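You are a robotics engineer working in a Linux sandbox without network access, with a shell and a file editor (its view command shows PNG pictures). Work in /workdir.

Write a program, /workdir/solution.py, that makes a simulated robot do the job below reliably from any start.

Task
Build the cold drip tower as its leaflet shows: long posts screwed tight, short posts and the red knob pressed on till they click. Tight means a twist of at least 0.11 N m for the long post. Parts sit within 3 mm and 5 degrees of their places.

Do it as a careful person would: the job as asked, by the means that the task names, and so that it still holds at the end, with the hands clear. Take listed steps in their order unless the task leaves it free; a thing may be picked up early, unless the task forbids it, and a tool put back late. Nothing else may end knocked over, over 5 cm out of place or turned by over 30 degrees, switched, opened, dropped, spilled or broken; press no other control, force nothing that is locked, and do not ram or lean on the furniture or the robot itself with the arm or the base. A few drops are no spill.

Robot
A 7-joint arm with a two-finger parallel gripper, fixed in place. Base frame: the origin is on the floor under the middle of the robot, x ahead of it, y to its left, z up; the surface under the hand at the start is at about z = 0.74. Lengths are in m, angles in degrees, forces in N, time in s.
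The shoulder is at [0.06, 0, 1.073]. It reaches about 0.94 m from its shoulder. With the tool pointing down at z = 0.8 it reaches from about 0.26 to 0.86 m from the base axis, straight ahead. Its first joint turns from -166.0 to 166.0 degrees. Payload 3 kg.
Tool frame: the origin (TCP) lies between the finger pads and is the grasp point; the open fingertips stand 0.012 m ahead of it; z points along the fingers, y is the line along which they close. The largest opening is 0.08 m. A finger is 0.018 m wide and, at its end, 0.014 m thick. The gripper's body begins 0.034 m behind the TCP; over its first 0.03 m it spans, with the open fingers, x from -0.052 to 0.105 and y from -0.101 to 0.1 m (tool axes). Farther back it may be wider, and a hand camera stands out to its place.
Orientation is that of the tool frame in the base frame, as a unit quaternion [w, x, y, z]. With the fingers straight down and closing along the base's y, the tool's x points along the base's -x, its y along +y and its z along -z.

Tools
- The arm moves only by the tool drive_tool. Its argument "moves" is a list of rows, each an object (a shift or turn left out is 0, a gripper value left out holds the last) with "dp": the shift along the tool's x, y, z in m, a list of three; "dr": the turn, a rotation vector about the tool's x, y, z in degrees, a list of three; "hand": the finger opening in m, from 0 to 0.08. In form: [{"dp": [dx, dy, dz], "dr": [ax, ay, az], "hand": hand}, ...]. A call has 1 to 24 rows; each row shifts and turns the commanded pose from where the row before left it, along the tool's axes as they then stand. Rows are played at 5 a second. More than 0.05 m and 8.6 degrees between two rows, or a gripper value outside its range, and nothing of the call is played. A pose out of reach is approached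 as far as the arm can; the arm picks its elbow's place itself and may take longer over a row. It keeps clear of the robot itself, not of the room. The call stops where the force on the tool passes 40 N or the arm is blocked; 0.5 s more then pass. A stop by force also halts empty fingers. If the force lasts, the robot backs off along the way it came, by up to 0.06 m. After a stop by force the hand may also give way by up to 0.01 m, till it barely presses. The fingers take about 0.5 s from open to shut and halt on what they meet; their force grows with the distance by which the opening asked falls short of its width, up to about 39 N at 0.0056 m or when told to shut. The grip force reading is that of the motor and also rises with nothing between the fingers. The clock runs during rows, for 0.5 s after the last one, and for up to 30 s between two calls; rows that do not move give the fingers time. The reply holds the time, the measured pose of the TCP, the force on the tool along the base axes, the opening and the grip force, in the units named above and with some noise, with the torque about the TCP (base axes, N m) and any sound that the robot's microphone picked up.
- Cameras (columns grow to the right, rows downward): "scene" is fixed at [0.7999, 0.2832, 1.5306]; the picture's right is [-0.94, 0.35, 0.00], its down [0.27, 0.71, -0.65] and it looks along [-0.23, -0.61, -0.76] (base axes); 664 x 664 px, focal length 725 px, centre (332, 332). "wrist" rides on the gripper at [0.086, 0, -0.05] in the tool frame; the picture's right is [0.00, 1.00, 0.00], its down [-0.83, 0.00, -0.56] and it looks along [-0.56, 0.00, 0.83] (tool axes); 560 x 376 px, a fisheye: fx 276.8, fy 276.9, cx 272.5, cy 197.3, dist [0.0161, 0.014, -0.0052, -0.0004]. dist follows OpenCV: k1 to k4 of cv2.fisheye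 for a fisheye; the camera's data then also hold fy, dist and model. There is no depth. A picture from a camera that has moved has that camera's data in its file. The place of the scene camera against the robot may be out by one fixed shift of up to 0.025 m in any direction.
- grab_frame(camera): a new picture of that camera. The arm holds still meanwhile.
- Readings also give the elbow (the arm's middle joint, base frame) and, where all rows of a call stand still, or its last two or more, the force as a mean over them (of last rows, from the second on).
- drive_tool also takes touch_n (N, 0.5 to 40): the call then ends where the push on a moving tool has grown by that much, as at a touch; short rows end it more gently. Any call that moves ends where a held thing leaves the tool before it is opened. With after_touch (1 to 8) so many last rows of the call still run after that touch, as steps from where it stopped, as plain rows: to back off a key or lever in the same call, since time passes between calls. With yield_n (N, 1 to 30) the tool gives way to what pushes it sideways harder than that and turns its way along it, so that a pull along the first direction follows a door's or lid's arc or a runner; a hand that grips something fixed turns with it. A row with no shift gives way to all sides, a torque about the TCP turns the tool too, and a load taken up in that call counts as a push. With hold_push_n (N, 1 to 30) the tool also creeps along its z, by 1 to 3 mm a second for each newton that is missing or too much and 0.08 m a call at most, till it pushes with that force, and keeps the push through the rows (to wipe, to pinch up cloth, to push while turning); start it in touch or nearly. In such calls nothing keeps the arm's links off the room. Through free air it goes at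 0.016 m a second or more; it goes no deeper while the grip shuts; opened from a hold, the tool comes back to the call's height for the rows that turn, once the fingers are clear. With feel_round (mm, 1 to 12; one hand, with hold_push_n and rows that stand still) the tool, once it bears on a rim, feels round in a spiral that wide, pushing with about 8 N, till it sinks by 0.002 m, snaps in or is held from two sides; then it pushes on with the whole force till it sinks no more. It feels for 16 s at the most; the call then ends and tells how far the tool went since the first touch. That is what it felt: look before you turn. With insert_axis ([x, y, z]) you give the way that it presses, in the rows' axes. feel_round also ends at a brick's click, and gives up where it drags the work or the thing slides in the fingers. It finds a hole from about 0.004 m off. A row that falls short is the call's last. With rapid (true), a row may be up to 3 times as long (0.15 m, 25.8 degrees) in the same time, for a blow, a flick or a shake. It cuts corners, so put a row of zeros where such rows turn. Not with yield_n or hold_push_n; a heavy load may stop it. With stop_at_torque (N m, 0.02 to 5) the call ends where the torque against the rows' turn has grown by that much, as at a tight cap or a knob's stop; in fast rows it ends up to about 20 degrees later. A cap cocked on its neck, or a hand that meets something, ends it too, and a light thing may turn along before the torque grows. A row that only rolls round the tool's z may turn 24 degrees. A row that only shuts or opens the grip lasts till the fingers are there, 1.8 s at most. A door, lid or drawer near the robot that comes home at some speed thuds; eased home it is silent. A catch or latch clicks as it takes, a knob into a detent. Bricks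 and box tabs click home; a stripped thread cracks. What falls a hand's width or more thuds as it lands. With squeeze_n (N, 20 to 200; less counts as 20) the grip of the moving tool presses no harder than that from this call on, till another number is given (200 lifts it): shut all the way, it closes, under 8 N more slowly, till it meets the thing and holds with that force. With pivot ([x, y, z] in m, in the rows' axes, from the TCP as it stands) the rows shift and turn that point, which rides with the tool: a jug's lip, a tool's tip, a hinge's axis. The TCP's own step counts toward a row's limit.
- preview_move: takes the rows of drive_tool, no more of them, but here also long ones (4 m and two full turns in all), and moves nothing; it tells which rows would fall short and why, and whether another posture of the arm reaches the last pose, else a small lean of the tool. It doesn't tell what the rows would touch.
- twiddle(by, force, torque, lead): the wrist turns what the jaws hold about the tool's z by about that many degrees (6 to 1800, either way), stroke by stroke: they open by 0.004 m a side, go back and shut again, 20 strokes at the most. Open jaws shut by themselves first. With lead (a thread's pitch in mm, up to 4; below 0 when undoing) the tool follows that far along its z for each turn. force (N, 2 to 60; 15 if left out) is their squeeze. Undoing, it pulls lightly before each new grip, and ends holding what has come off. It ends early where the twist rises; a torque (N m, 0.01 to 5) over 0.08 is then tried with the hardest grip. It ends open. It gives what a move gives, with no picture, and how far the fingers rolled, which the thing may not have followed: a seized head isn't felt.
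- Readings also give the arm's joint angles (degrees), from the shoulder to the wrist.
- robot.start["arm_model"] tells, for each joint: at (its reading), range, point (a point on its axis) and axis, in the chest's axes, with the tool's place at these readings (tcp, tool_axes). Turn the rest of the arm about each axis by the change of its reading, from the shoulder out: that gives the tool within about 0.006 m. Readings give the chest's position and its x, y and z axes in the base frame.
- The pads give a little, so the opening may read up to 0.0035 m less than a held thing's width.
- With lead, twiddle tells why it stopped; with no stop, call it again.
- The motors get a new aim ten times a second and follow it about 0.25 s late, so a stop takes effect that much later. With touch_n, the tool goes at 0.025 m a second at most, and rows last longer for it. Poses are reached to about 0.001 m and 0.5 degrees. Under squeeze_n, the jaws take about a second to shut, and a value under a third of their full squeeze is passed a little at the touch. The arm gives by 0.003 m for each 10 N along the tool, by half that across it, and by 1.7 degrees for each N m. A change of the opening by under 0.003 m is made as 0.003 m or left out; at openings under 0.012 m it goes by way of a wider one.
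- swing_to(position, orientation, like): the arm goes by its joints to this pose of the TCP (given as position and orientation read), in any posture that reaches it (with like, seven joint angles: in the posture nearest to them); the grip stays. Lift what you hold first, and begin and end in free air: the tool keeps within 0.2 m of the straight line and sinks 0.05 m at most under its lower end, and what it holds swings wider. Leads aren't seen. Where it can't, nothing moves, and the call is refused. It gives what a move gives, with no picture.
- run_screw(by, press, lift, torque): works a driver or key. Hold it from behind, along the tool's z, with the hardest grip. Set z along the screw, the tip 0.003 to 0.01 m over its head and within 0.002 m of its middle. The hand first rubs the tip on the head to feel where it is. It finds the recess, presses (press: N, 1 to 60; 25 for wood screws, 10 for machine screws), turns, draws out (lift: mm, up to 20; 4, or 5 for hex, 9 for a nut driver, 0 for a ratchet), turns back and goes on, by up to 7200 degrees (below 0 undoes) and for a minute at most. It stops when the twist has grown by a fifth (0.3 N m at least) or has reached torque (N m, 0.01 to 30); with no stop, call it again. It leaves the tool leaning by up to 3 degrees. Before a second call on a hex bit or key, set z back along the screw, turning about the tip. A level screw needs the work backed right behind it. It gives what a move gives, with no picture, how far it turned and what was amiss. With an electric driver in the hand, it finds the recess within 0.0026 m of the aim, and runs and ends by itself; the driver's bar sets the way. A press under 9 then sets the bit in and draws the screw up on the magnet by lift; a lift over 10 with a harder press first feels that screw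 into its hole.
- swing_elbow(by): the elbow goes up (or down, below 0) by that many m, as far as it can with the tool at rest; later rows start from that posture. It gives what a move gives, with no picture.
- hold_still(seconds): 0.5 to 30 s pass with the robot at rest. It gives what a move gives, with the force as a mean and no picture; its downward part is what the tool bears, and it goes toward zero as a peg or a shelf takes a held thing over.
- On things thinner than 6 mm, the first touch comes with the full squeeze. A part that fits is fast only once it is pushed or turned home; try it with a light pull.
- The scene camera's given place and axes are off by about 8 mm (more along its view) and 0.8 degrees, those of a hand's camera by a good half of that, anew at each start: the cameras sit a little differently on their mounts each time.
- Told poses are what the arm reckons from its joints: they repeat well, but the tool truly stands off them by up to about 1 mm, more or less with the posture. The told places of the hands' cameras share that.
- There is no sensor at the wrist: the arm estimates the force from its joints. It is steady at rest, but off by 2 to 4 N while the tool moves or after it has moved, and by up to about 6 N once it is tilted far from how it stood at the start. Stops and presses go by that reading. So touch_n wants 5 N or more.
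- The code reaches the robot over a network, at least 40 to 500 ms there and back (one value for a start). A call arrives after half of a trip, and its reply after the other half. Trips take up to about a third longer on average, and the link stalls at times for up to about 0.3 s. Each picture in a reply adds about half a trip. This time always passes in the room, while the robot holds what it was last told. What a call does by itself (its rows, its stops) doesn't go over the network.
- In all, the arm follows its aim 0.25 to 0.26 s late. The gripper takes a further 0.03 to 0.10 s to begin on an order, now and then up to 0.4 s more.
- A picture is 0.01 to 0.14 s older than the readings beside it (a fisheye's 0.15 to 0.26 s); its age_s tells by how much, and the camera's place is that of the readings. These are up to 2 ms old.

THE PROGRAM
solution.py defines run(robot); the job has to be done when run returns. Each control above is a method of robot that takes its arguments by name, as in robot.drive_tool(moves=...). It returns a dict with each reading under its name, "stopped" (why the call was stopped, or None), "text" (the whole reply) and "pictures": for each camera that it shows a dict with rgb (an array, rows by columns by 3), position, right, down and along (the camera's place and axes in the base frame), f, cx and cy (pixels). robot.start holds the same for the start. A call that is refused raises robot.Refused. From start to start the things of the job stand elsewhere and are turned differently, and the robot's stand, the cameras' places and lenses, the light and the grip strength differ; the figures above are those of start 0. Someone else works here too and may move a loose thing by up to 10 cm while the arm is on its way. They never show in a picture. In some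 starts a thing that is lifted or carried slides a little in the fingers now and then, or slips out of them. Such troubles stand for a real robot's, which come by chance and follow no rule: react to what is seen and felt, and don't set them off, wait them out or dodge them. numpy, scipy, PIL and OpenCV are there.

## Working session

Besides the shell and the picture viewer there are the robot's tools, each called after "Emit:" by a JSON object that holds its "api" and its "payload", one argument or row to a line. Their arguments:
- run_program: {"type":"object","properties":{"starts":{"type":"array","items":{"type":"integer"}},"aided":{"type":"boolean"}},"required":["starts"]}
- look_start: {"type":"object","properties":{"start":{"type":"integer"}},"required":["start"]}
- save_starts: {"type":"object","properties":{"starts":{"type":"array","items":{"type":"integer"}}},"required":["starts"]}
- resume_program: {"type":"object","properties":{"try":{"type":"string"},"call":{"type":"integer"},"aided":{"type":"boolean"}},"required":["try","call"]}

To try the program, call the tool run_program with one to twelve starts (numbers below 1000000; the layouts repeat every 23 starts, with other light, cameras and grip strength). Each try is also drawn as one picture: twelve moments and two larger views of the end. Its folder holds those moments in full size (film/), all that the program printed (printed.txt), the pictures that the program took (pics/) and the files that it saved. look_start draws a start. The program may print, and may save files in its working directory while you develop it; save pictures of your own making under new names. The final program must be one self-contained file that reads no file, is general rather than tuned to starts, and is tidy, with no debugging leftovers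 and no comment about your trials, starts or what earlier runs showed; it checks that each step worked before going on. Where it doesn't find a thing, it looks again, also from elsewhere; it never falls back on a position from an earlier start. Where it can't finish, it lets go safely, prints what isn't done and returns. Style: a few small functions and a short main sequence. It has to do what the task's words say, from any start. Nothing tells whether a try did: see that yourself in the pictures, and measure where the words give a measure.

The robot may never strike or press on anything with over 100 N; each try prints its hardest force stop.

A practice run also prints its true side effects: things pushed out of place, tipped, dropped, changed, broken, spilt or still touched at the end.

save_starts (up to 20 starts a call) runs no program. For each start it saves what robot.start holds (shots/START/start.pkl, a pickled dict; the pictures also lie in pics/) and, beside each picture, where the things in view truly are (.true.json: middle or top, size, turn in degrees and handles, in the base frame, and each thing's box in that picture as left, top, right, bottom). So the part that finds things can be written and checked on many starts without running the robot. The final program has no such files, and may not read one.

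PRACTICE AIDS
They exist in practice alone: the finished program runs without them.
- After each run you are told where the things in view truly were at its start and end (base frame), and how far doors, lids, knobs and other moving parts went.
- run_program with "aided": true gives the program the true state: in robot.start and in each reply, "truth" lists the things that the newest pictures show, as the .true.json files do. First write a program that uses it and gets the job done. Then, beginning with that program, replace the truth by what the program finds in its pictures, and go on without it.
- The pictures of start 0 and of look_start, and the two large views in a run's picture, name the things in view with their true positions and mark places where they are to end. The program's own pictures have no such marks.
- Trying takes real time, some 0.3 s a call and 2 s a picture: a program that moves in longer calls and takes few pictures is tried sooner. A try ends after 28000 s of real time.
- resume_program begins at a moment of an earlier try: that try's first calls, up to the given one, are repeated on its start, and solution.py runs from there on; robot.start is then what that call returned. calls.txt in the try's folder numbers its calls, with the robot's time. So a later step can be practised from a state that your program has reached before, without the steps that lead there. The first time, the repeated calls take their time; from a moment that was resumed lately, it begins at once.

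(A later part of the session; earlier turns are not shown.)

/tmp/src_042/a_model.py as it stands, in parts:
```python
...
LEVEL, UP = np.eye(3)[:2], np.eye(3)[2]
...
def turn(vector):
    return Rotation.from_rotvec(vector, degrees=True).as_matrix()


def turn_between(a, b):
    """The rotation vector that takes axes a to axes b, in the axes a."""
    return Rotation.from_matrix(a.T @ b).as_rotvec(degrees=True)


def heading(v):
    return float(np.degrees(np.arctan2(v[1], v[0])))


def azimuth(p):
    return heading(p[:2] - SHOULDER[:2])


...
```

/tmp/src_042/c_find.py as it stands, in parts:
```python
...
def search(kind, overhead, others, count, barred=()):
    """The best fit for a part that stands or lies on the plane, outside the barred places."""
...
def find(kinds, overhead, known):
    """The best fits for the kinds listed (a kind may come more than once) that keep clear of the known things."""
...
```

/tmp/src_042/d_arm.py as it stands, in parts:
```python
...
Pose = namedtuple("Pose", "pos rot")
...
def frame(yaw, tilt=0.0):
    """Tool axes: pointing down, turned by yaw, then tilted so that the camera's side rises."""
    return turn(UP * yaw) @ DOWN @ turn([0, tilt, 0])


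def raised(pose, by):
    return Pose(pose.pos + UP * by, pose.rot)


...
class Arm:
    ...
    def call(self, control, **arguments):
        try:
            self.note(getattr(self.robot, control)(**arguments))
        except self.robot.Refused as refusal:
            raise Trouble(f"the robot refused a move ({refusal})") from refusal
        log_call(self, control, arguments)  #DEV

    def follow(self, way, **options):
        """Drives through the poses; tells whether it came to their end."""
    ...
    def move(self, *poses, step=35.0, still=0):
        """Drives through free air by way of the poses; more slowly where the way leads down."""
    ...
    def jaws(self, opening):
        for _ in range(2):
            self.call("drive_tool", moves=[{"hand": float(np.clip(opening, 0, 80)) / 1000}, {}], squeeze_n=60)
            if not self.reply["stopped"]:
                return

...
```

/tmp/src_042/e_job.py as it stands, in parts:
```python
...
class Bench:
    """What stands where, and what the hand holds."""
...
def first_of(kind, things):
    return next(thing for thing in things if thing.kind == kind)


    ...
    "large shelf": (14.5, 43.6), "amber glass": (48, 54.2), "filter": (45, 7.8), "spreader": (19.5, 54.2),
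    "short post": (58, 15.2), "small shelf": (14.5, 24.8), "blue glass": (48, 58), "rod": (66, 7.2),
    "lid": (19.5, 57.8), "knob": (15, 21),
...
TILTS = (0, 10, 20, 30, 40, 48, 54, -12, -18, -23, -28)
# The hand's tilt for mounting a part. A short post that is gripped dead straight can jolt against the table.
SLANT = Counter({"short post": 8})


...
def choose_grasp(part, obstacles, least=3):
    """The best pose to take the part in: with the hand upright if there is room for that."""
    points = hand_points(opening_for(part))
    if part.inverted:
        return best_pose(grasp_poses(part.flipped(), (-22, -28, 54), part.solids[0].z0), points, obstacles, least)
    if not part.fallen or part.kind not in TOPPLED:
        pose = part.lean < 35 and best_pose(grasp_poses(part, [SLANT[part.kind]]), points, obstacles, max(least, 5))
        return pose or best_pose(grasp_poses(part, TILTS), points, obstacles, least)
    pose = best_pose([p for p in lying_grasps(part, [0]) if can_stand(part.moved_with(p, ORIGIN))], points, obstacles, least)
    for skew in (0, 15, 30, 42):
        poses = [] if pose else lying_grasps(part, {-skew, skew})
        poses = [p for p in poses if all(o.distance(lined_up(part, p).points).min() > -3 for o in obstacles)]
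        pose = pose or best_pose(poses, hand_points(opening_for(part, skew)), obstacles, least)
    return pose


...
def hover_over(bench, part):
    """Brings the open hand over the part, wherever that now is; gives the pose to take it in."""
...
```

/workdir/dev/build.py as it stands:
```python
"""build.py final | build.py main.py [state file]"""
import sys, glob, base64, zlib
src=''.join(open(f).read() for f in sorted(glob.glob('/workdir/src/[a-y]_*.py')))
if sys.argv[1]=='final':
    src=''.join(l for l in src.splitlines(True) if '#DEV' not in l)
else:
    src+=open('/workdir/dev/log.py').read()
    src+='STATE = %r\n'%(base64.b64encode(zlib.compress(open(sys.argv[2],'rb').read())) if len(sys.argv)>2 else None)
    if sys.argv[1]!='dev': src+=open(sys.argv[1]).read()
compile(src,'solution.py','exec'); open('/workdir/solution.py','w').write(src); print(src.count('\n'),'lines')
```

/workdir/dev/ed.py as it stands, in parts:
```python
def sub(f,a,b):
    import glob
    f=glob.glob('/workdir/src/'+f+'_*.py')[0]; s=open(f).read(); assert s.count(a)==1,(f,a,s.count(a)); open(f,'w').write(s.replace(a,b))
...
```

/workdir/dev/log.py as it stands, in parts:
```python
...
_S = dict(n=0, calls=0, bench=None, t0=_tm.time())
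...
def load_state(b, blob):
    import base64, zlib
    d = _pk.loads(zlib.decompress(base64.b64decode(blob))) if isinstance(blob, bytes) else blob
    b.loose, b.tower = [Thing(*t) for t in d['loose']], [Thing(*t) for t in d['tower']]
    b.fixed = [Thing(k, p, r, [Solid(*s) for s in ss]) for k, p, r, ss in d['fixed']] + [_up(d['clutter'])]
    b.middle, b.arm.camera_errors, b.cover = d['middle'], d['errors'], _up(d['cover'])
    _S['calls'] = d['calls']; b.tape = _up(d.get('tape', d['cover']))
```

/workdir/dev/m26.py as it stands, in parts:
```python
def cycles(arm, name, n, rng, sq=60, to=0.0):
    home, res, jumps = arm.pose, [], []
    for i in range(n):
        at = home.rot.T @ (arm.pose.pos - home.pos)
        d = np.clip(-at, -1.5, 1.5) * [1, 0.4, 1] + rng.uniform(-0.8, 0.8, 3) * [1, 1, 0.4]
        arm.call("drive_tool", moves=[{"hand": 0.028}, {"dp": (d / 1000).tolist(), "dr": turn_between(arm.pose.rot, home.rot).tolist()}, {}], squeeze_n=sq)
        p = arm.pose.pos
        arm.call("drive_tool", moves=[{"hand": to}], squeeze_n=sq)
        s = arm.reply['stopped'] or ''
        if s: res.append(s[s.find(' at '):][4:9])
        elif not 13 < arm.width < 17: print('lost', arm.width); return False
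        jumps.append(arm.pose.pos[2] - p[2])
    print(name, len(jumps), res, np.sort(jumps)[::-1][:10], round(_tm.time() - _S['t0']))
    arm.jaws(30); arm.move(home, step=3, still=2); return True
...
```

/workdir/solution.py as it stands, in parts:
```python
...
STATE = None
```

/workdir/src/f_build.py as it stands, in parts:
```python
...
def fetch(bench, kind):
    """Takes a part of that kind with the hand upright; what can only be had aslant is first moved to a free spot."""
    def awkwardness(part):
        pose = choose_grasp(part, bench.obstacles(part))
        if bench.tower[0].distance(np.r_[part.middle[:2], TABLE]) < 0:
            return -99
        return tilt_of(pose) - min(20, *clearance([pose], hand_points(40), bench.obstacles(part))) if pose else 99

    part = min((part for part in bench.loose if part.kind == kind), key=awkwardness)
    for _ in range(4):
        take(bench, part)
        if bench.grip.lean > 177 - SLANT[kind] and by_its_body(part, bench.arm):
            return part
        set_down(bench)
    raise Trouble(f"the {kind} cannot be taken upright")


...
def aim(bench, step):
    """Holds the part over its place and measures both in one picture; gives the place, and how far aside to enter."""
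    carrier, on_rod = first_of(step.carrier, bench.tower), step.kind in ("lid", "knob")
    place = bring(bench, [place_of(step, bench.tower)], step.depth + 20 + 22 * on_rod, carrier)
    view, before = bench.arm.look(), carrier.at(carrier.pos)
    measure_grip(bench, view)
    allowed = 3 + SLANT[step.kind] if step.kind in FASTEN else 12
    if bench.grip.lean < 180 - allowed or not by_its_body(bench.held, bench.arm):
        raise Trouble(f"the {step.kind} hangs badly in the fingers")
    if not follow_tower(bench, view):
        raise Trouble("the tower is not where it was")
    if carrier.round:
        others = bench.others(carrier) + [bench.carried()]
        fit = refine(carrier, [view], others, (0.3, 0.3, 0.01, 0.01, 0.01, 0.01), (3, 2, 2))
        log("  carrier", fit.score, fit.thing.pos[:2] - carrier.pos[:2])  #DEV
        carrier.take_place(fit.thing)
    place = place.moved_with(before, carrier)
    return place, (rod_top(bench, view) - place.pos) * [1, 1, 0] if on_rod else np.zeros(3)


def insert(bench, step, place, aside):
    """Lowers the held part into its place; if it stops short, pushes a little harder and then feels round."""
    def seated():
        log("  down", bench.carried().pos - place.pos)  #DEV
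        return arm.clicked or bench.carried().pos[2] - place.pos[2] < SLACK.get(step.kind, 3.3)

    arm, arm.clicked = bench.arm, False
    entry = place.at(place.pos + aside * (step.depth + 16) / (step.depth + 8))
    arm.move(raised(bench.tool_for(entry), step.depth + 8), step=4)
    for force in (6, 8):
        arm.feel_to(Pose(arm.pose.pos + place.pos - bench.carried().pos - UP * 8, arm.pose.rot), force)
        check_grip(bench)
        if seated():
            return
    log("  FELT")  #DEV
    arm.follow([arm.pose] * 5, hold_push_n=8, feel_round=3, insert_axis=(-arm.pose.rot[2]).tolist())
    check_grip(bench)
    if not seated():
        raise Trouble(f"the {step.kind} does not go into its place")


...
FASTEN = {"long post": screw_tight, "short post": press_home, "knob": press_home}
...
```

```bash
cd /workdir && python - <<'E'
import re,glob
for f in sorted(glob.glob('/workdir/runs/03[5-9]*/full.txt')+glob.glob('/workdir/runs/030_start234/full.txt')+glob.glob('/workdir/runs/031_start302/full.txt')+glob.glob('/workdir/runs/034_start412/full.txt')+glob.glob('/workdir/runs/044_start421/full.txt')):
    B=open(f).read().split('\n# ')
    g=lambda b,k:(re.search(k+r': (.*)',b) or [0,''])[1]
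    for i,b in enumerate(B):
        if 'passed its limit' in b or (i==len(B)-1 and '03' in f and '411' in f):
            print(f.split('/')[-2],b.split('\n')[0][:50],g(b,'passed its limit at') or re.findall(r'limit at (\d+)',b))
            for c in (B[i-1],b): print('     ',g(c,'time_s'),g(c,'position'),'w',g(c,'grip_width'),'ff',g(c,'finger_force'),'mean',g(c,'mean force'),'M',g(c,'moment'),g(c,'heard'))
E
```

```text
030_start234 266 drive_tool {'moves': 2}  ['56']
      729.5 [0.4343, -0.0361, 0.7983] w 0.0376 ff 0.1 mean [-1.29, -0.13, -0.11] M [0.02, 0.04, 0.16] 
      730.8 [0.4344, -0.0359, 0.7988] w 0.0149 ff 32.9 mean [-2.25, -0.22, 2.88] M [-0.07, 0.08, 0.13] 
031_start302 253 drive_tool {'moves': 2}  ['44']
      749.1 [0.4362, 0.0871, 0.7975] w 0.037 ff 0.0 mean [-0.53, 1.26, -0.47] M [0.01, -0.17, 0.18] 
      750.4 [0.4364, 0.0871, 0.7988] w 0.0148 ff 36.1 mean [-0.53, 0.86, 1.99] M [0.11, -0.12, 0.05] 
034_start412 357 drive_tool {'moves': 2}  ['40']
      914.2 [0.3959, -0.2029, 0.798] w 0.0369 ff 0.2 mean [-1.62, -2.18, 1.33] M [-0.12, -0.29, 0.15] 
      915.4 [0.3964, -0.2033, 0.7986] w 0.0151 ff 42.1 mean [-1.92, -2.19, 3.0] M [-0.03, -0.28, 0.04] 
035_start411 # 1 drive_tool {'moves': 2}  ['79']
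      950.1 [0.4573, -0.0089, 0.7989] w 0.0367 ff 0.0 mean [0.82, -2.41, 0.33] M [0.11, 0.15, 0.07] 
      885.1 [0.4573, -0.0088, 0.7988] w 0.0149 ff 38.9 mean [-0.95, 0.93, 1.54] M [0.07, 0.06, 0.02] 
035_start411 50 drive_tool {'moves': 2}  []
      948.8 [0.4573, -0.0089, 0.799] w 0.0149 ff 38.6 mean [0.85, -2.43, 0.34] M [0.11, 0.15, 0.07] 
      950.1 [0.4573, -0.0089, 0.7989] w 0.0367 ff 0.0 mean [0.82, -2.41, 0.33] M [0.11, 0.15, 0.07] 
036_start411 210 drive_tool {'moves': 2}  ['47']
      1160.5 [0.456, -0.0081, 0.7978] w 0.0374 ff 0.1 mean  M [0.12, -0.07, -0.05] 
      1162.5 [0.4554, -0.0081, 0.7989] w 0.0151 ff 17.8 mean [-1.27, -1.68, 2.51] M [-0.17, 0.1, 0.0] 
036_start411 350 drive_tool {'moves': 2}  ['494']
      1346.7 [0.4558, -0.0088, 0.7984] w 0.0204 ff 0.1 mean [-1.34, 0.37, 0.5] M [-0.16, -0.06, 0.04] 
      1347.7 [0.4567, -0.0093, 0.7999] w 0.0168 ff 3.8 mean [-2.55, -1.14, 5.94] M [-0.12, 0.04, 0.02] 
036_start411 471 drive_tool {'moves': 2}  ['40']
      1506.9 [0.4553, -0.0087, 0.7977] w 0.0197 ff 0.0 mean [-0.09, -1.55, 1.53] M [0.06, 0.12, 0.08] 
      1508.1 [0.4552, -0.0082, 0.7991] w 0.0149 ff 38.3 mean [-0.21, -1.18, 3.79] M [-0.21, 0.04, 0.09] 
036_start411 660 drive_tool {'moves': 2}  []
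      1757.2 [0.4567, -0.0076, 0.7981] w 0.0372 ff 0.0 mean [0.26, -1.06, 1.57] M [0.06, 0.12, -0.03] 
      1758.4 [0.4561, -0.0097, 0.7979] w 0.0372 ff 0.1 mean  M [-0.05, 0.12, 0.07] 
037_start411 10 drive_tool {'moves': 24}  ['40']
      962.8 [0.457, -0.0091, 0.7991] w 0.0146 ff 38.9 mean  M [0.01, -0.07, 0.03] 
      971.3 [0.4569, -0.0083, 0.7986] w 0.025 ff 1.1 mean  M [-0.01, 0.18, 0.04] 
037_start411 40 drive_tool {'moves': 24}  ['40']
      1202.1 [0.456, -0.0067, 0.7892] w 0.0149 ff 38.8 mean  M [-0.15, 0.1, 0.04] 
      1207.8 [0.4574, -0.0097, 0.7908] w 0.0151 ff 39.2 mean  M [0.14, 0.05, -0.02] 
037_start411 42 drive_tool {'moves': 24}  ['40']
      1216.5 [0.4562, -0.0069, 0.7892] w 0.0151 ff 38.7 mean  M [-0.07, 0.03, 0.11] 
      1219.4 [0.4565, -0.0085, 0.7934] w 0.0154 ff 39.0 mean  M [-0.13, -0.05, -0.01] 
037_start411 115 drive_tool {'moves': 3}  []
      1769.8 [0.5277, -0.0477, 0.7989] w 0.03 ff 0.0 mean [-0.21, -0.33, -0.52] M [-0.06, 0.08, -0.05] 
      1771.1 [0.5265, -0.0481, 0.7987] w 0.03 ff 0.2 mean [-0.91, -0.66, 0.64] M [0.04, -0.03, -0.1] 
038_start411 27 drive_tool {'moves': 1}  ['40']
      918.6 [0.4572, -0.0089, 0.7975] w 0.0276 ff 0.2 mean  M [-0.01, 0.24, 0.1] 
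      919.6 [0.4575, -0.0089, 0.7988] w 0.0149 ff 38.8 mean [1.07, -0.62, 3.82] M [-0.08, 0.07, 0.08] 
038_start411 41 drive_tool {'moves': 1}  ['40']
      936.8 [0.4568, -0.008, 0.7983] w 0.0286 ff 0.0 mean  M [-0.02, 0.01, -0.06] 
      937.7 [0.4575, -0.0088, 0.7988] w 0.0149 ff 38.9 mean [-0.94, -0.57, 3.62] M [-0.14, -0.08, 0.01] 
038_start411 99 drive_tool {'moves': 1}  ['40']
      1013.4 [0.457, -0.01, 0.799] w 0.0283 ff 0.0 mean  M [0.19, 0.01, -0.03] 
      1014.6 [0.4566, -0.0099, 0.8001] w 0.0146 ff 39.3 mean [-1.0, -0.93, 2.12] M [0.09, 0.09, -0.02] 
038_start411 837 drive_tool {'moves': 1}  []
      1995.1 [0.4566, -0.0089, 0.7886] w 0.0276 ff 0.2 mean  M [-0.09, -0.01, 0.07] 
      1996.3 [0.4566, -0.0089, 0.7886] w 0.0 ff 30.7 mean [-0.33, -0.13, 0.94] M [-0.11, -0.01, 0.07] 
039_start411 35 drive_tool {'moves': 1}  ['41']
      929.0 [0.456, -0.0088, 0.7978] w 0.0278 ff 0.1 mean  M [0.02, 0.07, 0.04] 
      930.0 [0.4561, -0.0092, 0.7989] w 0.0146 ff 39.1 mean [0.38, -1.16, 2.95] M [-0.04, 0.04, -0.03] 
039_start411 715 drive_tool {'moves': 1}  []
      1829.9 [0.4577, -0.0089, 0.804] w 0.0276 ff 0.0 mean  M [-0.03, 0.05, -0.02] 
      1831.1 [0.4576, -0.009, 0.8039] w 0.0 ff 30.7 mean [-0.37, -1.2, 0.96] M [0.09, 0.05, 0.03] 
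044_start421 323 drive_tool {'moves': 2}  ['77']
      825.1 [0.5209, -0.0195, 0.7982] w 0.037 ff 0.1 mean [1.53, 1.24, 0.83] M [-0.15, -0.02, -0.06] 
      826.1 [0.5215, -0.0191, 0.7995] w 0.0148 ff 30.8 mean [-0.81, 2.21, 10.25] M [-0.16, -0.01, -0.09] 
```

```bash
cd /workdir && cat > dev/m28.py <<'E'
def cycles(arm, home, wide, n, rng):
    soft, hard, done = 0, [], 0
    while done < n:
        arm.follow([arm.pose], ) if False else None
        arm.call("drive_tool", moves=[{"hand": wide / 1000}], squeeze_n=60)
        rows, cur = [], arm.pose
        for k in range(4):
            at = Pose(home.pos + rng.uniform(-0.6, 0.6, 3) * [1, 1, 0.3], turn(UP * rng.uniform(-3, 3)) @ home.rot)
            for i, hand in enumerate((wide, wide, 0, 0, 0, wide)):
                nxt = Pose(at.pos + turn(UP * heading(home.rot[:, 0]))[:, 0] * 0.12 * (i - 3), at.rot)
                rows.append({"dp": (cur.rot.T @ (nxt.pos - cur.pos) / 1000).round(6).tolist(), "dr": turn_between(cur.rot, nxt.rot).round(3).tolist(), "hand": hand / 1000}); cur = nxt
        arm.call("drive_tool", moves=rows[:-1], squeeze_n=60, touch_n=7)
        s = arm.reply['stopped'] or ''
        if s:
            row = int(s.split('row ')[1].split(':')[0]); done += (row + 3) // 6
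            if 'limit' in s: hard.append(s[s.find(' at '):][4:8])
            elif 'changed' in s: soft += 1
            else: print('   other', s[:60]); done += 1
        else:
            done += 4
            if arm.width < 3: return soft, hard, done, 'lost'
    return soft, hard, done, arm.width
def run(robot):
    bench = Bench(robot); load_state(bench, STATE); arm = bench.arm; rng = np.random.default_rng(1)
    post = first_of('short post', bench.loose)
    for name, height, tilt, wide in [('upright', 58, 0, 24), ('tilt8', 58, 8, 24), ('pin', 77.7, 0, 15), ('tilt20', 58, 20, 24)]:
        hover_over(bench, post)
        home = Pose(post.pos + UP * height, frame(azimuth(post.pos) + 45, tilt))
        arm.move(raised(home, 40)); arm.move(home, step=6, still=2)
        print(name, cycles(arm, home, wide, 60, rng), round(_tm.time() - _S['t0']))
        arm.jaws(30); arm.move(raised(arm.pose, 60), step=8)
E
python dev/build.py dev/m28.py runs/044_start421/s313.st
```

```text
1924 lines
```

Emit:
{"api": "resume_program", "payload": {
  "try": "044_start421",
  "call": 313
}}

```text
start 421: the program ran to its end; ended at 1351 s after 157 calls; force stops 3, the hardest at 40 N; side effects: none; picture: runs/045_start421/film.png
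truly, at the start (base frame, m): drip tower base middle [0.636, 0.171, 0.758], turned -77.0 degrees; cork coaster middle [0.477, 0.433, 0.744], turned -91.0 degrees; glass carafe middle [0.77, 0.259, 0.77], turned -20.0 degrees; carafe collar middle [0.395, 0.483, 0.748], turned -139.0 degrees; large shelf middle [0.632, -0.033, 0.75], turned -95.0 degrees; amber grounds glass middle [0.628, 0.322, 0.768], turned -114.0 degrees; filter disc middle [0.456, 0.265, 0.761], turned -18.0 degrees; spreader dish middle [0.775, 0.517, 0.747], turned 84.0 degrees; small shelf middle [0.74, 0.387, 0.745], turned 65.0 degrees; blue water glass middle [0.563, 0.433, 0.768], turned -22.0 degrees; valve rod middle [0.599, -0.151, 0.781], turned -110.0 degrees; water glass lid middle [0.85, -0.148, 0.747], turned 156.0 degrees; long post middle [0.767, 0.108, 0.799], turned 67.0 degrees; long post middle [0.839, 0.032, 0.799], turned 92.0 degrees; long post middle [0.806, -0.045, 0.799], turned 121.0 degrees; long post middle [0.724, -0.187, 0.799], turned 78.0 degrees
truly, at the end (base frame, m): drip tower base middle [0.636, 0.17, 0.758], turned -77.0 degrees; large shelf middle [0.636, 0.171, 0.878], turned -77.0 degrees; small shelf middle [0.74, 0.387, 0.745], turned 65.0 degrees; blue water glass middle [0.563, 0.433, 0.768], turned -22.0 degrees; valve rod middle [0.599, -0.151, 0.781], turned -110.0 degrees; water glass lid middle [0.85, -0.148, 0.747], turned 156.0 degrees; long post middle [0.574, 0.208, 0.822], turned 70.0 degrees; long post middle [0.598, 0.109, 0.822], turned 135.0 degrees; short post middle [0.496, -0.043, 0.779], turned 85.0 degrees; short post middle [0.543, -0.133, 0.779], turned 58.0 degrees; valve knob middle [0.503, 0.117, 0.748], turned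 -163.0 degrees; valve stand middle [0.599, -0.151, 0.753], turned 70.0 degrees
upright (3, ['40 N'], 60, 15.100000000000001) 720
tilt8 (2, ['40 N'], 62, 14.8) 815
pin (0, [], 60, 5.8999999999999995) 903
tilt20 (1, ['40 N'], 62, 14.8) 999
```

```bash
cd /workdir && python - <<'E'
s=open('dev/m28.py').read()
s=s.replace("def cycles(arm, home, wide, n, rng):","def cycles(arm, home, wide, n, rng, sq):").replace("squeeze_n=60","squeeze_n=sq")
s=s.replace("for name, height, tilt, wide in [('upright', 58, 0, 24), ('tilt8', 58, 8, 24), ('pin', 77.7, 0, 15), ('tilt20', 58, 20, 24)]:","for name, height, tilt, wide, n, sq in [('pin', 77.7, 0, 15, 400, 60), ('sq20', 58, 0, 20, 150, 20), ('sq200', 58, 0, 24, 150, 200), ('tip', 68, 0, 24, 150, 60)]:").replace("wide, 60, rng)","wide, n, rng, sq)")
open('dev/m28.py','w').write(s)
E
python dev/build.py dev/m28.py runs/044_start421/s313.st; grep -h "SLID" runs/03[0-4]*/log.txt runs/044*/log.txt | cut -c1-70 | awk '{printf "%s | ", $0} END {print ""}' | sed 's/  SLID [0-9. ]*\[/[/g' | cut -c1-2500
```

```text
1924 lines
[  0.4  -0.3 -10.7] | [ 0.1 -0.1  1.1] | [ 0.5 -0.4  1. ] | [ 0.   0.1 -0.6] | [ 0.  -0.  -0.7] | [ 0.8  0.1 -3.1] | [-0.1  0.1 -8. ] | [-0.2 -0.1  1.3] | [  2.5   2.6 -14.3] | [-0.   0.   2.2] | [-1.1 -1.   0. ] | [ 0.9 -0.5 -4. ] | [-0.7 -2.5 -0.1] | [ -0.6   0.3 -24.7] | [ 0.7 -0.7 -3. ] | [-0.1  0.1  1. ] | [  0.5  -0.6 -26.3] | [-0.2  0.1 -0.5] | [ 0.1 -0.2  0.9] | [-0.2  0.1  3.4] | [ 0.2 -0.3  0.7] | [ 1.8 -1.4  0.6] | [ 0.  -0.1  0.9] | [-0.1  0.1  1.1] | [  0.3  -0.3 -29.2] | [-0.3  0.  -6. ] | [-0.1 -0.3 -3.5] | [-0.   0.1 -0.2] | [-0.3 -0.3 -4.1] | [ 0.1 -0.  -0.4] | [-0.1  0.1  3.9] | [ 0.1 -0.  -5.6] | [ 0.   0.  -4.2] | [-0.   0.1 -4.5] | [0.5 0.7 0.7] | [0.5 0.4 0.3] | [ 1.2  0.8 -0.5] | [-0.1  0.1  1.3] |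 [-0.2  0.2  1.3] | [ 0.5  1.  -2.4] | [-0.2  0.1  1.4] | [ 0.3 -0.1  0.5] | [ 0.3 -0.2 -0.5] | [-0.3 -0.5  0.7] | [ 7.1 -0.2  7.4] | [ 0.1 -0.4 -2.9] | [-0.1  0.1 -0.4] | [-0.4  0.7  2.9] | [16.4 10.1 -9.3] | [-0.6  0.1  1.5] | [-0.2 -0.2 -0.9] | [ 1.1  0.8 -3.2] | 
```

Emit:
{"api": "resume_program", "payload": {
  "try": "044_start421",
  "call": 313
}}

```text
start 421: the program ran to its end; ended at 1367 s after 165 calls; force stops 0; side effects: none; picture: runs/046_start421/film.png
truly, at the start (base frame, m): drip tower base middle [0.636, 0.171, 0.758], turned -77.0 degrees; cork coaster middle [0.477, 0.433, 0.744], turned -91.0 degrees; glass carafe middle [0.77, 0.259, 0.77], turned -20.0 degrees; carafe collar middle [0.395, 0.483, 0.748], turned -139.0 degrees; large shelf middle [0.632, -0.033, 0.75], turned -95.0 degrees; amber grounds glass middle [0.628, 0.322, 0.768], turned -114.0 degrees; filter disc middle [0.456, 0.265, 0.761], turned -18.0 degrees; spreader dish middle [0.775, 0.517, 0.747], turned 84.0 degrees; small shelf middle [0.74, 0.387, 0.745], turned 65.0 degrees; blue water glass middle [0.563, 0.433, 0.768], turned -22.0 degrees; valve rod middle [0.599, -0.151, 0.781], turned -110.0 degrees; water glass lid middle [0.85, -0.148, 0.747], turned 156.0 degrees; long post middle [0.767, 0.108, 0.799], turned 67.0 degrees; long post middle [0.839, 0.032, 0.799], turned 92.0 degrees; long post middle [0.806, -0.045, 0.799], turned 121.0 degrees; long post middle [0.724, -0.187, 0.799], turned 78.0 degrees
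truly, at the end (base frame, m): drip tower base middle [0.636, 0.17, 0.758], turned -77.0 degrees; cork coaster middle [0.636, 0.17, 0.766], turned -166.0 degrees; glass carafe middle [0.635, 0.171, 0.8], turned 8.0 degrees; carafe collar middle [0.635, 0.171, 0.831], turned -171.0 degrees; blue water glass middle [0.563, 0.433, 0.768], turned -22.0 degrees; valve rod middle [0.599, -0.151, 0.781], turned -110.0 degrees; water glass lid middle [0.85, -0.148, 0.747], turned 156.0 degrees; long post middle [0.574, 0.208, 0.822], turned 70.0 degrees; long post middle [0.697, 0.133, 0.822], turned 98.0 degrees; long post middle [0.598, 0.109, 0.822], turned 135.0 degrees; long post middle [0.673, 0.232, 0.822], turned 122.0 degrees; short post middle [0.458, -0.048, 0.748], turned 111.0 degrees; short post middle [0.543, -0.133, 0.779], turned 58.0 degrees; valve knob middle [0.503, 0.117, 0.748], turned -163.0 degrees; valve stand middle [0.599, -0.151, 0.753], turned 70.0 degrees
pin (0, [], 100, 'lost') 155
sq20 (1, [], 109, 'lost') 319
sq200 (0, [], 4, 'lost') 354
tip (0, [], 4, 'lost') 374
```

```bash
cd /workdir && grep -E "changed|limit" runs/045*/log.txt | cut -c1-130; python - <<'E'
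s=open('dev/m28.py').read()
s=s.replace("* 0.12 * (i - 3)","* 0.12 * (i - 3) * sign").replace("        for k in range(4):\n","        for k in range(4):\n            sign = (-1) ** k\n")
s=s.replace("[('pin', 77.7, 0, 15, 400, 60), ('sq20', 58, 0, 20, 150, 20), ('sq200', 58, 0, 24, 150, 200), ('tip', 68, 0, 24, 150, 60)]","3 * [('pin', 77.7, 0, 15, 100, 60), ('sq20', 58, 0, 20, 100, 20), ('tilt8', 58, 8, 24, 100, 60), ('tip', 68, 0, 24, 100, 60), ('now', 58, 0, 24, 100, 60)]")
open('dev/m28.py','w').write(s)
E
python dev/build.py dev/m28.py runs/044_start421/s313.st
```

```text
    #323 t831 drive {'moves': 23, 'touch_n': 7} [520.7 -18.3 798.9] F [1.0, 2.0, 2.9] w 15.1  stopped in row 21: the force on the 
    #325 t837 drive {'moves': 23, 'touch_n': 7} [522.6 -17.6 799.2] F [0.7, 2.6, 2.5] w 14.8  stopped in row 15: the force on the 
    #329 t848 drive {'moves': 23, 'touch_n': 7} [520.2 -18.5 798.9] F [1.1, 1.7, 4.4] w 15.4  stopped in row 4: the force on the t
    #333 t865 drive {'moves': 23, 'touch_n': 7} [520.8 -19.  799.2] F [1.1, 2.3, 3.9] w 15.1  stopped in row 21: the force on the 
    #362 t964 drive {'moves': 23, 'touch_n': 7} [517.9 -23.4 798.3] F [1.1, 2.9, -0.2] w 25.5  stopped in row 21: the force on the
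    #366 t981 drive {'moves': 23, 'touch_n': 7} [515.8 -23.  798. ] F [0.5, 3.8, 0.3] w 15.4  stopped in row 21: the force on the 
    #384 t1049 drive {'moves': 23, 'touch_n': 7} [516.9 -24.3 798.2] F [1.3, -0.3, -0.5] w 14.8  stopped in row 9: the force on th
    #440 t1238 drive {'moves': 23, 'touch_n': 7} [503.8 -36.1 798.1] F [1.1, 1.6, 0.0] w 15.4  stopped in row 15: the force on the
    #444 t1252 drive {'moves': 23, 'touch_n': 7} [503.3 -38.1 798.8] F [0.0, 2.5, 0.9] w 15.1  stopped in row 15: the force on the
1925 lines
```

Emit:
{"api": "resume_program", "payload": {
  "try": "044_start421",
  "call": 313
}}

```text
start 421: the program ran to its end; ended at 4084 s after 902 calls; force stops 10, the hardest at 40 N; side effects: none; picture: runs/047_start421/film.png
truly, at the start (base frame, m): drip tower base middle [0.636, 0.171, 0.758], turned -77.0 degrees; cork coaster middle [0.477, 0.433, 0.744], turned -91.0 degrees; glass carafe middle [0.77, 0.259, 0.77], turned -20.0 degrees; carafe collar middle [0.395, 0.483, 0.748], turned -139.0 degrees; large shelf middle [0.632, -0.033, 0.75], turned -95.0 degrees; amber grounds glass middle [0.628, 0.322, 0.768], turned -114.0 degrees; filter disc middle [0.456, 0.265, 0.761], turned -18.0 degrees; spreader dish middle [0.775, 0.517, 0.747], turned 84.0 degrees; small shelf middle [0.74, 0.387, 0.745], turned 65.0 degrees; blue water glass middle [0.563, 0.433, 0.768], turned -22.0 degrees; valve rod middle [0.599, -0.151, 0.781], turned -110.0 degrees; water glass lid middle [0.85, -0.148, 0.747], turned 156.0 degrees; long post middle [0.767, 0.108, 0.799], turned 67.0 degrees; long post middle [0.839, 0.032, 0.799], turned 92.0 degrees; long post middle [0.806, -0.045, 0.799], turned 121.0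 degrees; long post middle [0.724, -0.187, 0.799], turned 78.0 degrees
truly, at the end (base frame, m): drip tower base middle [0.636, 0.17, 0.758], turned -77.0 degrees; glass carafe middle [0.635, 0.171, 0.8], turned 8.0 degrees; blue water glass middle [0.563, 0.433, 0.768], turned -22.0 degrees; valve rod middle [0.599, -0.151, 0.781], turned -110.0 degrees; water glass lid middle [0.85, -0.148, 0.747], turned 156.0 degrees; long post middle [0.574, 0.208, 0.822], turned 70.0 degrees; long post middle [0.697, 0.133, 0.822], turned 98.0 degrees; long post middle [0.598, 0.109, 0.822], turned 135.0 degrees; short post middle [0.514, -0.035, 0.779], turned 87.0 degrees; short post middle [0.543, -0.133, 0.779], turned 58.0 degrees; valve knob middle [0.503, 0.117, 0.748], turned -163.0 degrees; valve stand middle [0.599, -0.151, 0.753], turned 70.0 degrees
pin (0, [], 100, 5.8999999999999995) 158
sq20 (2, [], 102, 15.4) 312
tilt8 (1, [], 103, 15.4) 470
tip (0, [], 100, 14.6) 635
now (3, ['40 N'], 101, 15.4) 803
pin (0, [], 100, 5.8999999999999995) 928
sq20 (1, [], 102, 15.4) 1061
tilt8 (4, ['40 N'], 103, 15.100000000000001) 1196
tip (0, [], 100, 14.6) 1332
now (5, ['40 N'], 101, 15.100000000000001) 1480
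pin (0, [], 100, 5.8999999999999995) 1612
sq20 (2, ['40 N'], 102, 15.4) 1761
tilt8 (4, ['40 N', '40 N'], 102, 15.7) 1905
tip (0, [], 100, 14.6) 2038
now (7, ['40 N', '40 N', '40 N', '40 N'], 102, 15.100000000000001) 2166
```

```bash
cd /workdir && python - <<'E'
s=open('dev/m28.py').read()
s=s.replace("3 * [('pin', 77.7, 0, 15, 100, 60), ('sq20', 58, 0, 20, 100, 20), ('tilt8', 58, 8, 24, 100, 60), ('tip', 68, 0, 24, 100, 60), ('now', 58, 0, 24, 100, 60)]","2 * [('66', 66, 0, 24, 100, 60), ('64', 64, 0, 24, 100, 60), ('62', 62, 0, 24, 80, 60)]")
open('dev/m28.py','w').write(s)
E
python dev/build.py dev/m28.py runs/044_start421/s313.st
```

```text
1925 lines
```

Emit:
{"api": "resume_program", "payload": {
  "try": "044_start421",
  "call": 313
}}

```text
start 421: the program ran to its end; ended at 2021 s after 327 calls; force stops 0; side effects: none; picture: runs/048_start421/film.png
truly, at the start (base frame, m): drip tower base middle [0.636, 0.171, 0.758], turned -77.0 degrees; cork coaster middle [0.477, 0.433, 0.744], turned -91.0 degrees; glass carafe middle [0.77, 0.259, 0.77], turned -20.0 degrees; carafe collar middle [0.395, 0.483, 0.748], turned -139.0 degrees; large shelf middle [0.632, -0.033, 0.75], turned -95.0 degrees; amber grounds glass middle [0.628, 0.322, 0.768], turned -114.0 degrees; filter disc middle [0.456, 0.265, 0.761], turned -18.0 degrees; spreader dish middle [0.775, 0.517, 0.747], turned 84.0 degrees; small shelf middle [0.74, 0.387, 0.745], turned 65.0 degrees; blue water glass middle [0.563, 0.433, 0.768], turned -22.0 degrees; valve rod middle [0.599, -0.151, 0.781], turned -110.0 degrees; water glass lid middle [0.85, -0.148, 0.747], turned 156.0 degrees; long post middle [0.767, 0.108, 0.799], turned 67.0 degrees;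 long post middle [0.839, 0.032, 0.799], turned 92.0 degrees; long post middle [0.806, -0.045, 0.799], turned 121.0 degrees; long post middle [0.724, -0.187, 0.799], turned 78.0 degrees
truly, at the end (base frame, m): drip tower base middle [0.636, 0.17, 0.758], turned -77.0 degrees; cork coaster middle [0.636, 0.17, 0.766], turned -166.0 degrees; glass carafe middle [0.635, 0.171, 0.8], turned 8.0 degrees; large shelf middle [0.636, 0.171, 0.878], turned -77.0 degrees; small shelf middle [0.74, 0.387, 0.745], turned 65.0 degrees; blue water glass middle [0.563, 0.433, 0.768], turned -22.0 degrees; valve rod middle [0.599, -0.151, 0.781], turned -110.0 degrees; water glass lid middle [0.85, -0.148, 0.747], turned 156.0 degrees; long post middle [0.574, 0.208, 0.822], turned 70.0 degrees; long post middle [0.697, 0.133, 0.822], turned 98.0 degrees; long post middle [0.598, 0.109, 0.822], turned 135.0 degrees; long post middle [0.673, 0.232, 0.822], turned 122.0 degrees; short post middle [0.522, -0.024, 0.779], turned 87.0 degrees; short post middle [0.543, -0.133, 0.779], turned 58.0 degrees; valve knob middle [0.503, 0.117, 0.748], turned -163.0 degrees; valve stand middle [0.599, -0.151, 0.753], turned 70.0 degrees
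66 (0, [], 100, 14.6) 144
64 (1, [], 103, 14.8) 287
62 (0, [], 80, 14.8) 393
66 (0, [], 100, 14.6) 541
64 (0, [], 100, 14.8) 704
62 (0, [], 80, 14.8) 825
```

```bash
cd /workdir && grep -n "SLANT" src/*.py && grep -n "grasp_poses(part, \[" /tmp/src_034/e_job.py; python - <<'E'
import sys; sys.path.insert(0,'dev')
from ed import *
sub('e','''# The hand's tilt for mounting a part. A short post that is gripped dead straight can jolt against the table.
SLANT = Counter({"short post": 8})
''','')
sub('e','[SLANT[part.kind]]','[0]')
sub('e','"short post": (58, 15.2)','"short post": (65, 15)')
sub('f','177 - SLANT[kind]','177')
sub('f','''    allowed = 3 + SLANT[step.kind] if step.kind in FASTEN else 12
    if bench.grip.lean < 180 - allowed or''','''    if bench.grip.lean < (177 if step.kind in FASTEN else 168) or''')
sub('f',', insert_axis=(-arm.pose.rot[2]).tolist())',')')
E
grep -c SLANT src/*.py; python dev/build.py dev
```

```text
src/e_job.py:214:SLANT = Counter({"short post": 8})
src/e_job.py:284:        pose = part.lean < 35 and best_pose(grasp_poses(part, [SLANT[part.kind]]), points, obstacles, max(least, 5))
src/f_build.py:79:        if bench.grip.lean > 177 - SLANT[kind] and by_its_body(part, bench.arm):
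src/f_build.py:114:    allowed = 3 + SLANT[step.kind] if step.kind in FASTEN else 12
src/a_model.py:0
src/b_see.py:0
src/c_find.py:0
src/d_arm.py:0
src/e_job.py:0
src/f_build.py:0
1890 lines
```

Emit:
{"api": "run_program", "payload": {
  "starts": [423,424,425,426,427,428]
}}

```text
start 423: the program ran to its end; ended at 1097 s after 470 calls; force stops 0; side effects: none; picture: runs/049_start423/film.png
truly, at the start (base frame, m): drip tower base middle [0.73, 0.084, 0.758], turned -89.0 degrees; cork coaster middle [0.447, -0.044, 0.744], turned 78.0 degrees; glass carafe middle [0.461, 0.423, 0.77], turned -77.0 degrees; carafe collar middle [0.389, 0.128, 0.748], turned 63.0 degrees; large shelf middle [0.666, -0.113, 0.75], turned -78.0 degrees; amber grounds glass middle [0.57, 0.321, 0.768], turned 65.0 degrees; filter disc middle [0.407, 0.289, 0.761], turned -72.0 degrees; spreader dish middle [0.669, 0.448, 0.747], turned 68.0 degrees; small shelf middle [0.706, 0.347, 0.745], turned -1.0 degrees; blue water glass middle [0.576, 0.112, 0.768], turned 53.0 degrees; valve rod middle [0.686, -0.249, 0.781], turned -62.0 degrees; water glass lid middle [0.829, -0.31, 0.747], turned 178.0 degrees; long post middle [0.803, -0.026, 0.799], turned 96.0 degrees; long post middle [0.774, -0.078, 0.799], turned 76.0 degrees; long post middle [0.82, -0.137, 0.799], turned 93.0 degrees; long post middle [0.822, -0.233, 0.799], turned 120.0 degrees
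truly, at the end (base frame, m): drip tower base middle [0.73, 0.084, 0.758], turned -89.0 degrees; cork coaster middle [0.731, 0.084, 0.766], turned -99.0 degrees; glass carafe middle [0.731, 0.083, 0.8], turned -121.0 degrees; large shelf middle [0.73, 0.084, 0.878], turned -89.0 degrees; amber grounds glass middle [0.729, 0.084, 0.885], turned 36.0 degrees; spreader dish middle [0.729, 0.084, 0.915], turned 38.0 degrees; small shelf middle [0.73, 0.085, 0.946], turned 1.0 degrees; blue water glass middle [0.731, 0.085, 0.963], turned 99.0 degrees; water glass lid middle [0.731, 0.085, 0.992], turned 162.0 degrees; long post middle [0.78, 0.136, 0.822], turned 112.0 degrees; long post middle [0.782, 0.034, 0.822], turned 100.0 degrees; long post middle [0.68, 0.032, 0.822], turned 145.0 degrees; long post middle [0.678, 0.134, 0.822], turned 157.0 degrees; short post middle [0.696, 0.116, 0.916], turned -60.0 degrees; short post middle [0.763, 0.051, 0.916], turned -26.0 degrees; short post middle [0.697, 0.05, 0.916], turned 117.0 degrees
A mishap: the coaster did not come between the fingers.
The tower is built.

start 424: the program ran to its end; ended at 1358 s after 504 calls; force stops 0; side effects: none; picture: runs/049_start424/film.png
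truly, at the start (base frame, m): drip tower base middle [0.612, 0.207, 0.758], turned -92.0 degrees; cork coaster middle [0.765, 0.166, 0.744], turned -25.0 degrees; glass carafe middle [0.434, 0.235, 0.77], turned -65.0 degrees; carafe collar middle [0.622, 0.339, 0.748], turned 146.0 degrees; large shelf middle [0.657, 0.03, 0.75], turned -91.0 degrees; amber grounds glass middle [0.755, 0.26, 0.768], turned 160.0 degrees; filter disc middle [0.568, 0.43, 0.761], turned -27.0 degrees; spreader dish middle [0.592, 0.646, 0.747], turned -97.0 degrees; small shelf middle [0.754, 0.378, 0.745], turned -89.0 degrees; blue water glass middle [0.535, 0.544, 0.768], turned -89.0 degrees; valve rod middle [0.668, -0.079, 0.781], turned -86.0 degrees; water glass lid middle [0.894, 0.096, 0.747], turned -33.0 degrees; long post middle [0.749, 0.053, 0.799], turned 86.0 degrees; long post middle [0.77, 0.012, 0.799], turned 90.0 degrees; long post middle [0.733, -0.093, 0.799], turned 89.0 degrees; long post middle [0.815, -0.101, 0.799], turned 89.0 degrees
truly, at the end (base frame, m): drip tower base middle [0.612, 0.206, 0.758], turned -92.0 degrees; cork coaster middle [0.613, 0.206, 0.766], turned -12.0 degrees; glass carafe middle [0.612, 0.206, 0.8], turned -82.0 degrees; carafe collar middle [0.612, 0.205, 0.831], turned 84.0 degrees; large shelf middle [0.612, 0.206, 0.878], turned 89.0 degrees; amber grounds glass middle [0.612, 0.207, 0.885], turned 9.0 degrees; spreader dish middle [0.612, 0.206, 0.915], turned 112.0 degrees; small shelf middle [0.612, 0.206, 0.946], turned -91.0 degrees; blue water glass middle [0.613, 0.207, 0.963], turned -119.0 degrees; water glass lid middle [0.612, 0.207, 0.992], turned 42.0 degrees; long post middle [0.662, 0.153, 0.822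], turned 103.0 degrees; long post middle [0.56, 0.156, 0.822], turned 66.0 degrees; long post middle [0.563, 0.258, 0.822], turned 116.0 degrees; long post middle [0.664, 0.255, 0.822], turned 116.0 degrees; short post middle [0.579, 0.24, 0.916], turned 157.0 degrees; short post middle [0.644, 0.172, 0.916], turned -90.0 degrees
The tower is built.

start 425: the program ran to its end; ended at 1216 s after 452 calls; force stops 0; side effects: none; picture: runs/049_start425/film.png
truly, at the start (base frame, m): drip tower base middle [0.625, 0.217, 0.758], turned -173.0 degrees; cork coaster middle [0.756, 0.481, 0.744], turned -105.0 degrees; glass carafe middle [0.428, 0.099, 0.77], turned 61.0 degrees; carafe collar middle [0.489, 0.257, 0.748], turned 155.0 degrees; large shelf middle [0.654, -0.045, 0.75], turned -74.0 degrees; amber grounds glass middle [0.408, 0.403, 0.768], turned -8.0 degrees; filter disc middle [0.573, 0.087, 0.761], turned 95.0 degrees; spreader dish middle [0.537, 0.498, 0.747], turned -28.0 degrees; small shelf middle [0.654, 0.371, 0.745], turned -152.0 degrees; blue water glass middle [0.516, 0.602, 0.768], turned -121.0 degrees; valve rod middle [0.66, -0.179, 0.781], turned -118.0 degrees; water glass lid middle [0.915, -0.104, 0.747], turned -89.0 degrees; long post middle [0.672, 0.067, 0.799], turned 101.0 degrees; long post middle [0.843, -0.033, 0.799], turned 114.0 degrees; long post middle [0.796, -0.03, 0.799], turned 81.0 degrees; long post middle [0.722, -0.196, 0.799], turned 76.0 degrees
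truly, at the end (base frame, m): drip tower base middle [0.624, 0.217, 0.758], turned -173.0 degrees; cork coaster middle [0.624, 0.218, 0.766], turned 23.0 degrees; glass carafe middle [0.625, 0.217, 0.8], turned 68.0 degrees; large shelf middle [0.623, 0.218, 0.878], turned -83.0 degrees; amber grounds glass middle [0.624, 0.217, 0.885], turned -31.0 degrees; spreader dish middle [0.624, 0.217, 0.915], turned -51.0 degrees; small shelf middle [0.624, 0.218, 0.946], turned -83.0 degrees; blue water glass middle [0.624, 0.218, 0.963], turned -144.0 degrees; water glass lid middle [0.623, 0.218, 0.992], turned 56.0 degrees; long post middle [0.567, 0.261, 0.822], turned 124.0 degrees; long post middle [0.58, 0.16, 0.822], turned 154.0 degrees; long post middle [0.668, 0.274, 0.822], turned 119.0 degrees; short post middle [0.587, 0.246, 0.916], turned -36.0 degrees; short post middle [0.66, 0.189, 0.916], turned -175.0 degrees; short post middle [0.652, 0.255, 0.916], turned 117.0 degrees; short post middle [0.595, 0.181, 0.916], turned 144.0 degrees
The tower is built.

start 426: the program ran to its end; ended at 863 s after 257 calls; force stops 0; side effects: none; picture: runs/049_start426/film.png
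truly, at the start (base frame, m): drip tower base middle [0.68, 0.253, 0.758], turned 4.0 degrees; cork coaster middle [0.508, 0.184, 0.744], turned 56.0 degrees; glass carafe middle [0.556, 0.507, 0.77], turned 132.0 degrees; carafe collar middle [0.441, 0.307, 0.748], turned -117.0 degrees; large shelf middle [0.648, 0.049, 0.75], turned 95.0 degrees; amber grounds glass middle [0.569, 0.402, 0.768], turned -74.0 degrees; filter disc middle [0.433, 0.496, 0.761], turned -78.0 degrees; spreader dish middle [0.687, 0.611, 0.747], turned -43.0 degrees; small shelf middle [0.724, 0.405, 0.745], turned -80.0 degrees; blue water glass middle [0.699, 0.506, 0.768], turned 79.0 degrees; valve rod middle [0.615, -0.098, 0.781], turned -101.0 degrees; water glass lid middle [0.671, -0.234, 0.747], turned -165.0 degrees; long post middle [0.76, 0.127, 0.799], turned 115.0 degrees; long post middle [0.803, 0.055, 0.799], turned 106.0 degrees; long post middle [0.835, -0.049, 0.799], turned 93.0 degrees; long post middle [0.7, -0.114, 0.799], turned 61.0 degrees
truly, at the end (base frame, m): drip tower base middle [0.679, 0.254, 0.758], turned 5.0 degrees; cork coaster middle [0.68, 0.254, 0.766], turned -14.0 degrees; glass carafe middle [0.679, 0.255, 0.8], turned 113.0 degrees; large shelf middle [0.679, 0.253, 0.878], turned 95.0 degrees; amber grounds glass middle [0.679, 0.252, 0.885], turned -83.0 degrees; filter disc middle [0.679, 0.252, 0.883], turned -97.0 degrees; spreader dish middle [0.619, 0.601, 0.747], turned -42.0 degrees; small shelf middle [0.724, 0.405, 0.745], turned -80.0 degrees; blue water glass middle [0.407, 0.626, 0.768], turned 109.0 degrees; valve rod middle [0.615, -0.098, 0.781], turned -101.0 degrees; water glass lid middle [0.671, -0.234, 0.747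], turned -165.0 degrees; long post middle [0.623, 0.3, 0.822], turned 142.0 degrees; long post middle [0.725, 0.309, 0.822], turned 120.0 degrees; long post middle [0.632, 0.199, 0.822], turned 111.0 degrees; long post middle [0.734, 0.207, 0.822], turned 84.0 degrees; short post middle [0.549, 0.089, 0.779], turned 94.0 degrees
A mishap: the spreader did not come between the fingers.
A mishap: the hand cannot get at the spreader.
A mishap: the hand cannot get at the spreader.
A mishap: the hand cannot get at the spreader.
A mishap: the hand cannot get at the spreader.
A mishap: the hand cannot get at the spreader.
A mishap: the hand cannot get at the spreader.
A mishap: the hand cannot get at the spreader.
Stopped, as the spreader could not be put in.
Not done: spreader, short post, short post, short post, short post, small shelf, blue glass, rod, lid, knob.

start 427: the program ran to its end; ended at 1421 s after 643 calls; force stops 0; side effects: none; picture: runs/049_start427/film.png
truly, at the start (base frame, m): drip tower base middle [0.625, 0.221, 0.758], turned -91.0 degrees; cork coaster middle [0.752, 0.195, 0.744], turned 151.0 degrees; glass carafe middle [0.412, 0.254, 0.77], turned -169.0 degrees; carafe collar middle [0.533, 0.566, 0.748], turned -78.0 degrees; large shelf middle [0.669, -0.002, 0.75], turned -90.0 degrees; amber grounds glass middle [0.583, 0.427, 0.768], turned -170.0 degrees; filter disc middle [0.538, 0.34, 0.761], turned -114.0 degrees; spreader dish middle [0.674, 0.624, 0.747], turned -35.0 degrees; small shelf middle [0.74, 0.37, 0.745], turned -132.0 degrees; blue water glass middle [0.693, 0.483, 0.768], turned -158.0 degrees; valve rod middle [0.681, -0.116, 0.781], turned -123.0 degrees; water glass lid middle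 [0.402, 0.084, 0.747], turned -103.0 degrees; long post middle [0.803, 0.093, 0.799], turned 85.0 degrees; long post middle [0.779, -0.006, 0.799], turned 72.0 degrees; long post middle [0.861, 0.043, 0.799], turned 78.0 degrees; long post middle [0.897, -0.064, 0.799], turned 98.0 degrees
truly, at the end (base frame, m): drip tower base middle [0.624, 0.22, 0.758], turned -90.0 degrees; cork coaster middle [0.625, 0.22, 0.766], turned -134.0 degrees; glass carafe middle [0.624, 0.221, 0.8], turned 176.0 degrees; large shelf middle [0.624, 0.219, 0.878], turned 90.0 degrees; amber grounds glass middle [0.624, 0.22, 0.885], turned 175.0 degrees; spreader dish middle [0.624, 0.22, 0.915], turned 167.0 degrees; small shelf middle [0.624, 0.22, 0.946], turned 180.0 degrees; blue water glass middle [0.623, 0.22, 0.963], turned -159.0 degrees; water glass lid middle [0.623, 0.22, 0.992], turned -104.0 degrees; long post middle [0.674, 0.168, 0.822], turned -21.0 degrees; long post middle [0.573, 0.271, 0.822], turned 101.0 degrees; long post middle [0.572, 0.169, 0.822], turned -135.0 degrees; short post middle [0.592, 0.253, 0.916], turned -158.0 degrees; short post middle [0.657, 0.186, 0.916], turned -159.0 degrees; short post middle [0.591, 0.187, 0.916], turned 132.0 degrees; valve knob middle [0.623, 0.22, 1.01], turned 106.0 degrees
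A mishap: a part has slipped from the fingers.
A mishap: the long post did not stay in its place.
A mishap: a part has slipped from the fingers.
The tower is built.

start 428: the program ran to its end; ended at 1146 s after 503 calls; force stops 0; side effects: none; picture: runs/049_start428/film.png
truly, at the start (base frame, m): drip tower base middle [0.651, 0.097, 0.758], turned -10.0 degrees; cork coaster middle [0.451, 0.073, 0.744], turned -67.0 degrees; glass carafe middle [0.402, 0.196, 0.77], turned -4.0 degrees; carafe collar middle [0.699, 0.513, 0.748], turned 151.0 degrees; large shelf middle [0.656, -0.078, 0.75], turned -88.0 degrees; amber grounds glass middle [0.561, 0.232, 0.768], turned -10.0 degrees; filter disc middle [0.464, 0.315, 0.761], turned -76.0 degrees; spreader dish middle [0.541, 0.342, 0.747], turned 43.0 degrees; small shelf middle [0.596, 0.456, 0.745], turned 96.0 degrees; blue water glass middle [0.694, 0.329, 0.768], turned 145.0 degrees; valve rod middle [0.687, -0.195, 0.781], turned -102.0 degrees; water glass lid middle [0.568, -0.292, 0.747], turned -8.0 degrees; long post middle [0.874, 0.064, 0.799], turned 66.0 degrees; long post middle [0.802, -0.007, 0.799], turned 108.0 degrees; long post middle [0.755, -0.071, 0.799], turned 94.0 degrees; long post middle [0.81, -0.092, 0.799], turned 114.0 degrees
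truly, at the end (base frame, m): drip tower base middle [0.651, 0.097, 0.758], turned -10.0 degrees; cork coaster middle [0.652, 0.097, 0.766], turned -61.0 degrees; glass carafe middle [0.652, 0.097, 0.8], turned -11.0 degrees; large shelf middle [0.65, 0.097, 0.878], turned -100.0 degrees; amber grounds glass middle [0.65, 0.098, 0.885], turned -35.0 degrees; spreader dish middle [0.651, 0.098, 0.915], turned 19.0 degrees; small shelf middle [0.651, 0.098, 0.946], turned 81.0 degrees; blue water glass middle [0.651, 0.098, 0.963], turned 135.0 degrees; water glass lid middle [0.651, 0.099, 0.992], turned 28.0 degrees; long post middle [0.693, 0.038, 0.822], turned 96.0 degrees; long post middle [0.592, 0.055, 0.822], turned 121.0 degrees; long post middle [0.609, 0.156, 0.822], turned 115.0 degrees; long post middle [0.71, 0.139, 0.822], turned -159.0 degrees; short post middle [0.677, 0.059, 0.916], turned 162.0 degrees; short post middle [0.623, 0.136, 0.916], turned 161.0 degrees; short post middle [0.612, 0.07, 0.916], turned 83.0 degrees
The tower is built.
```

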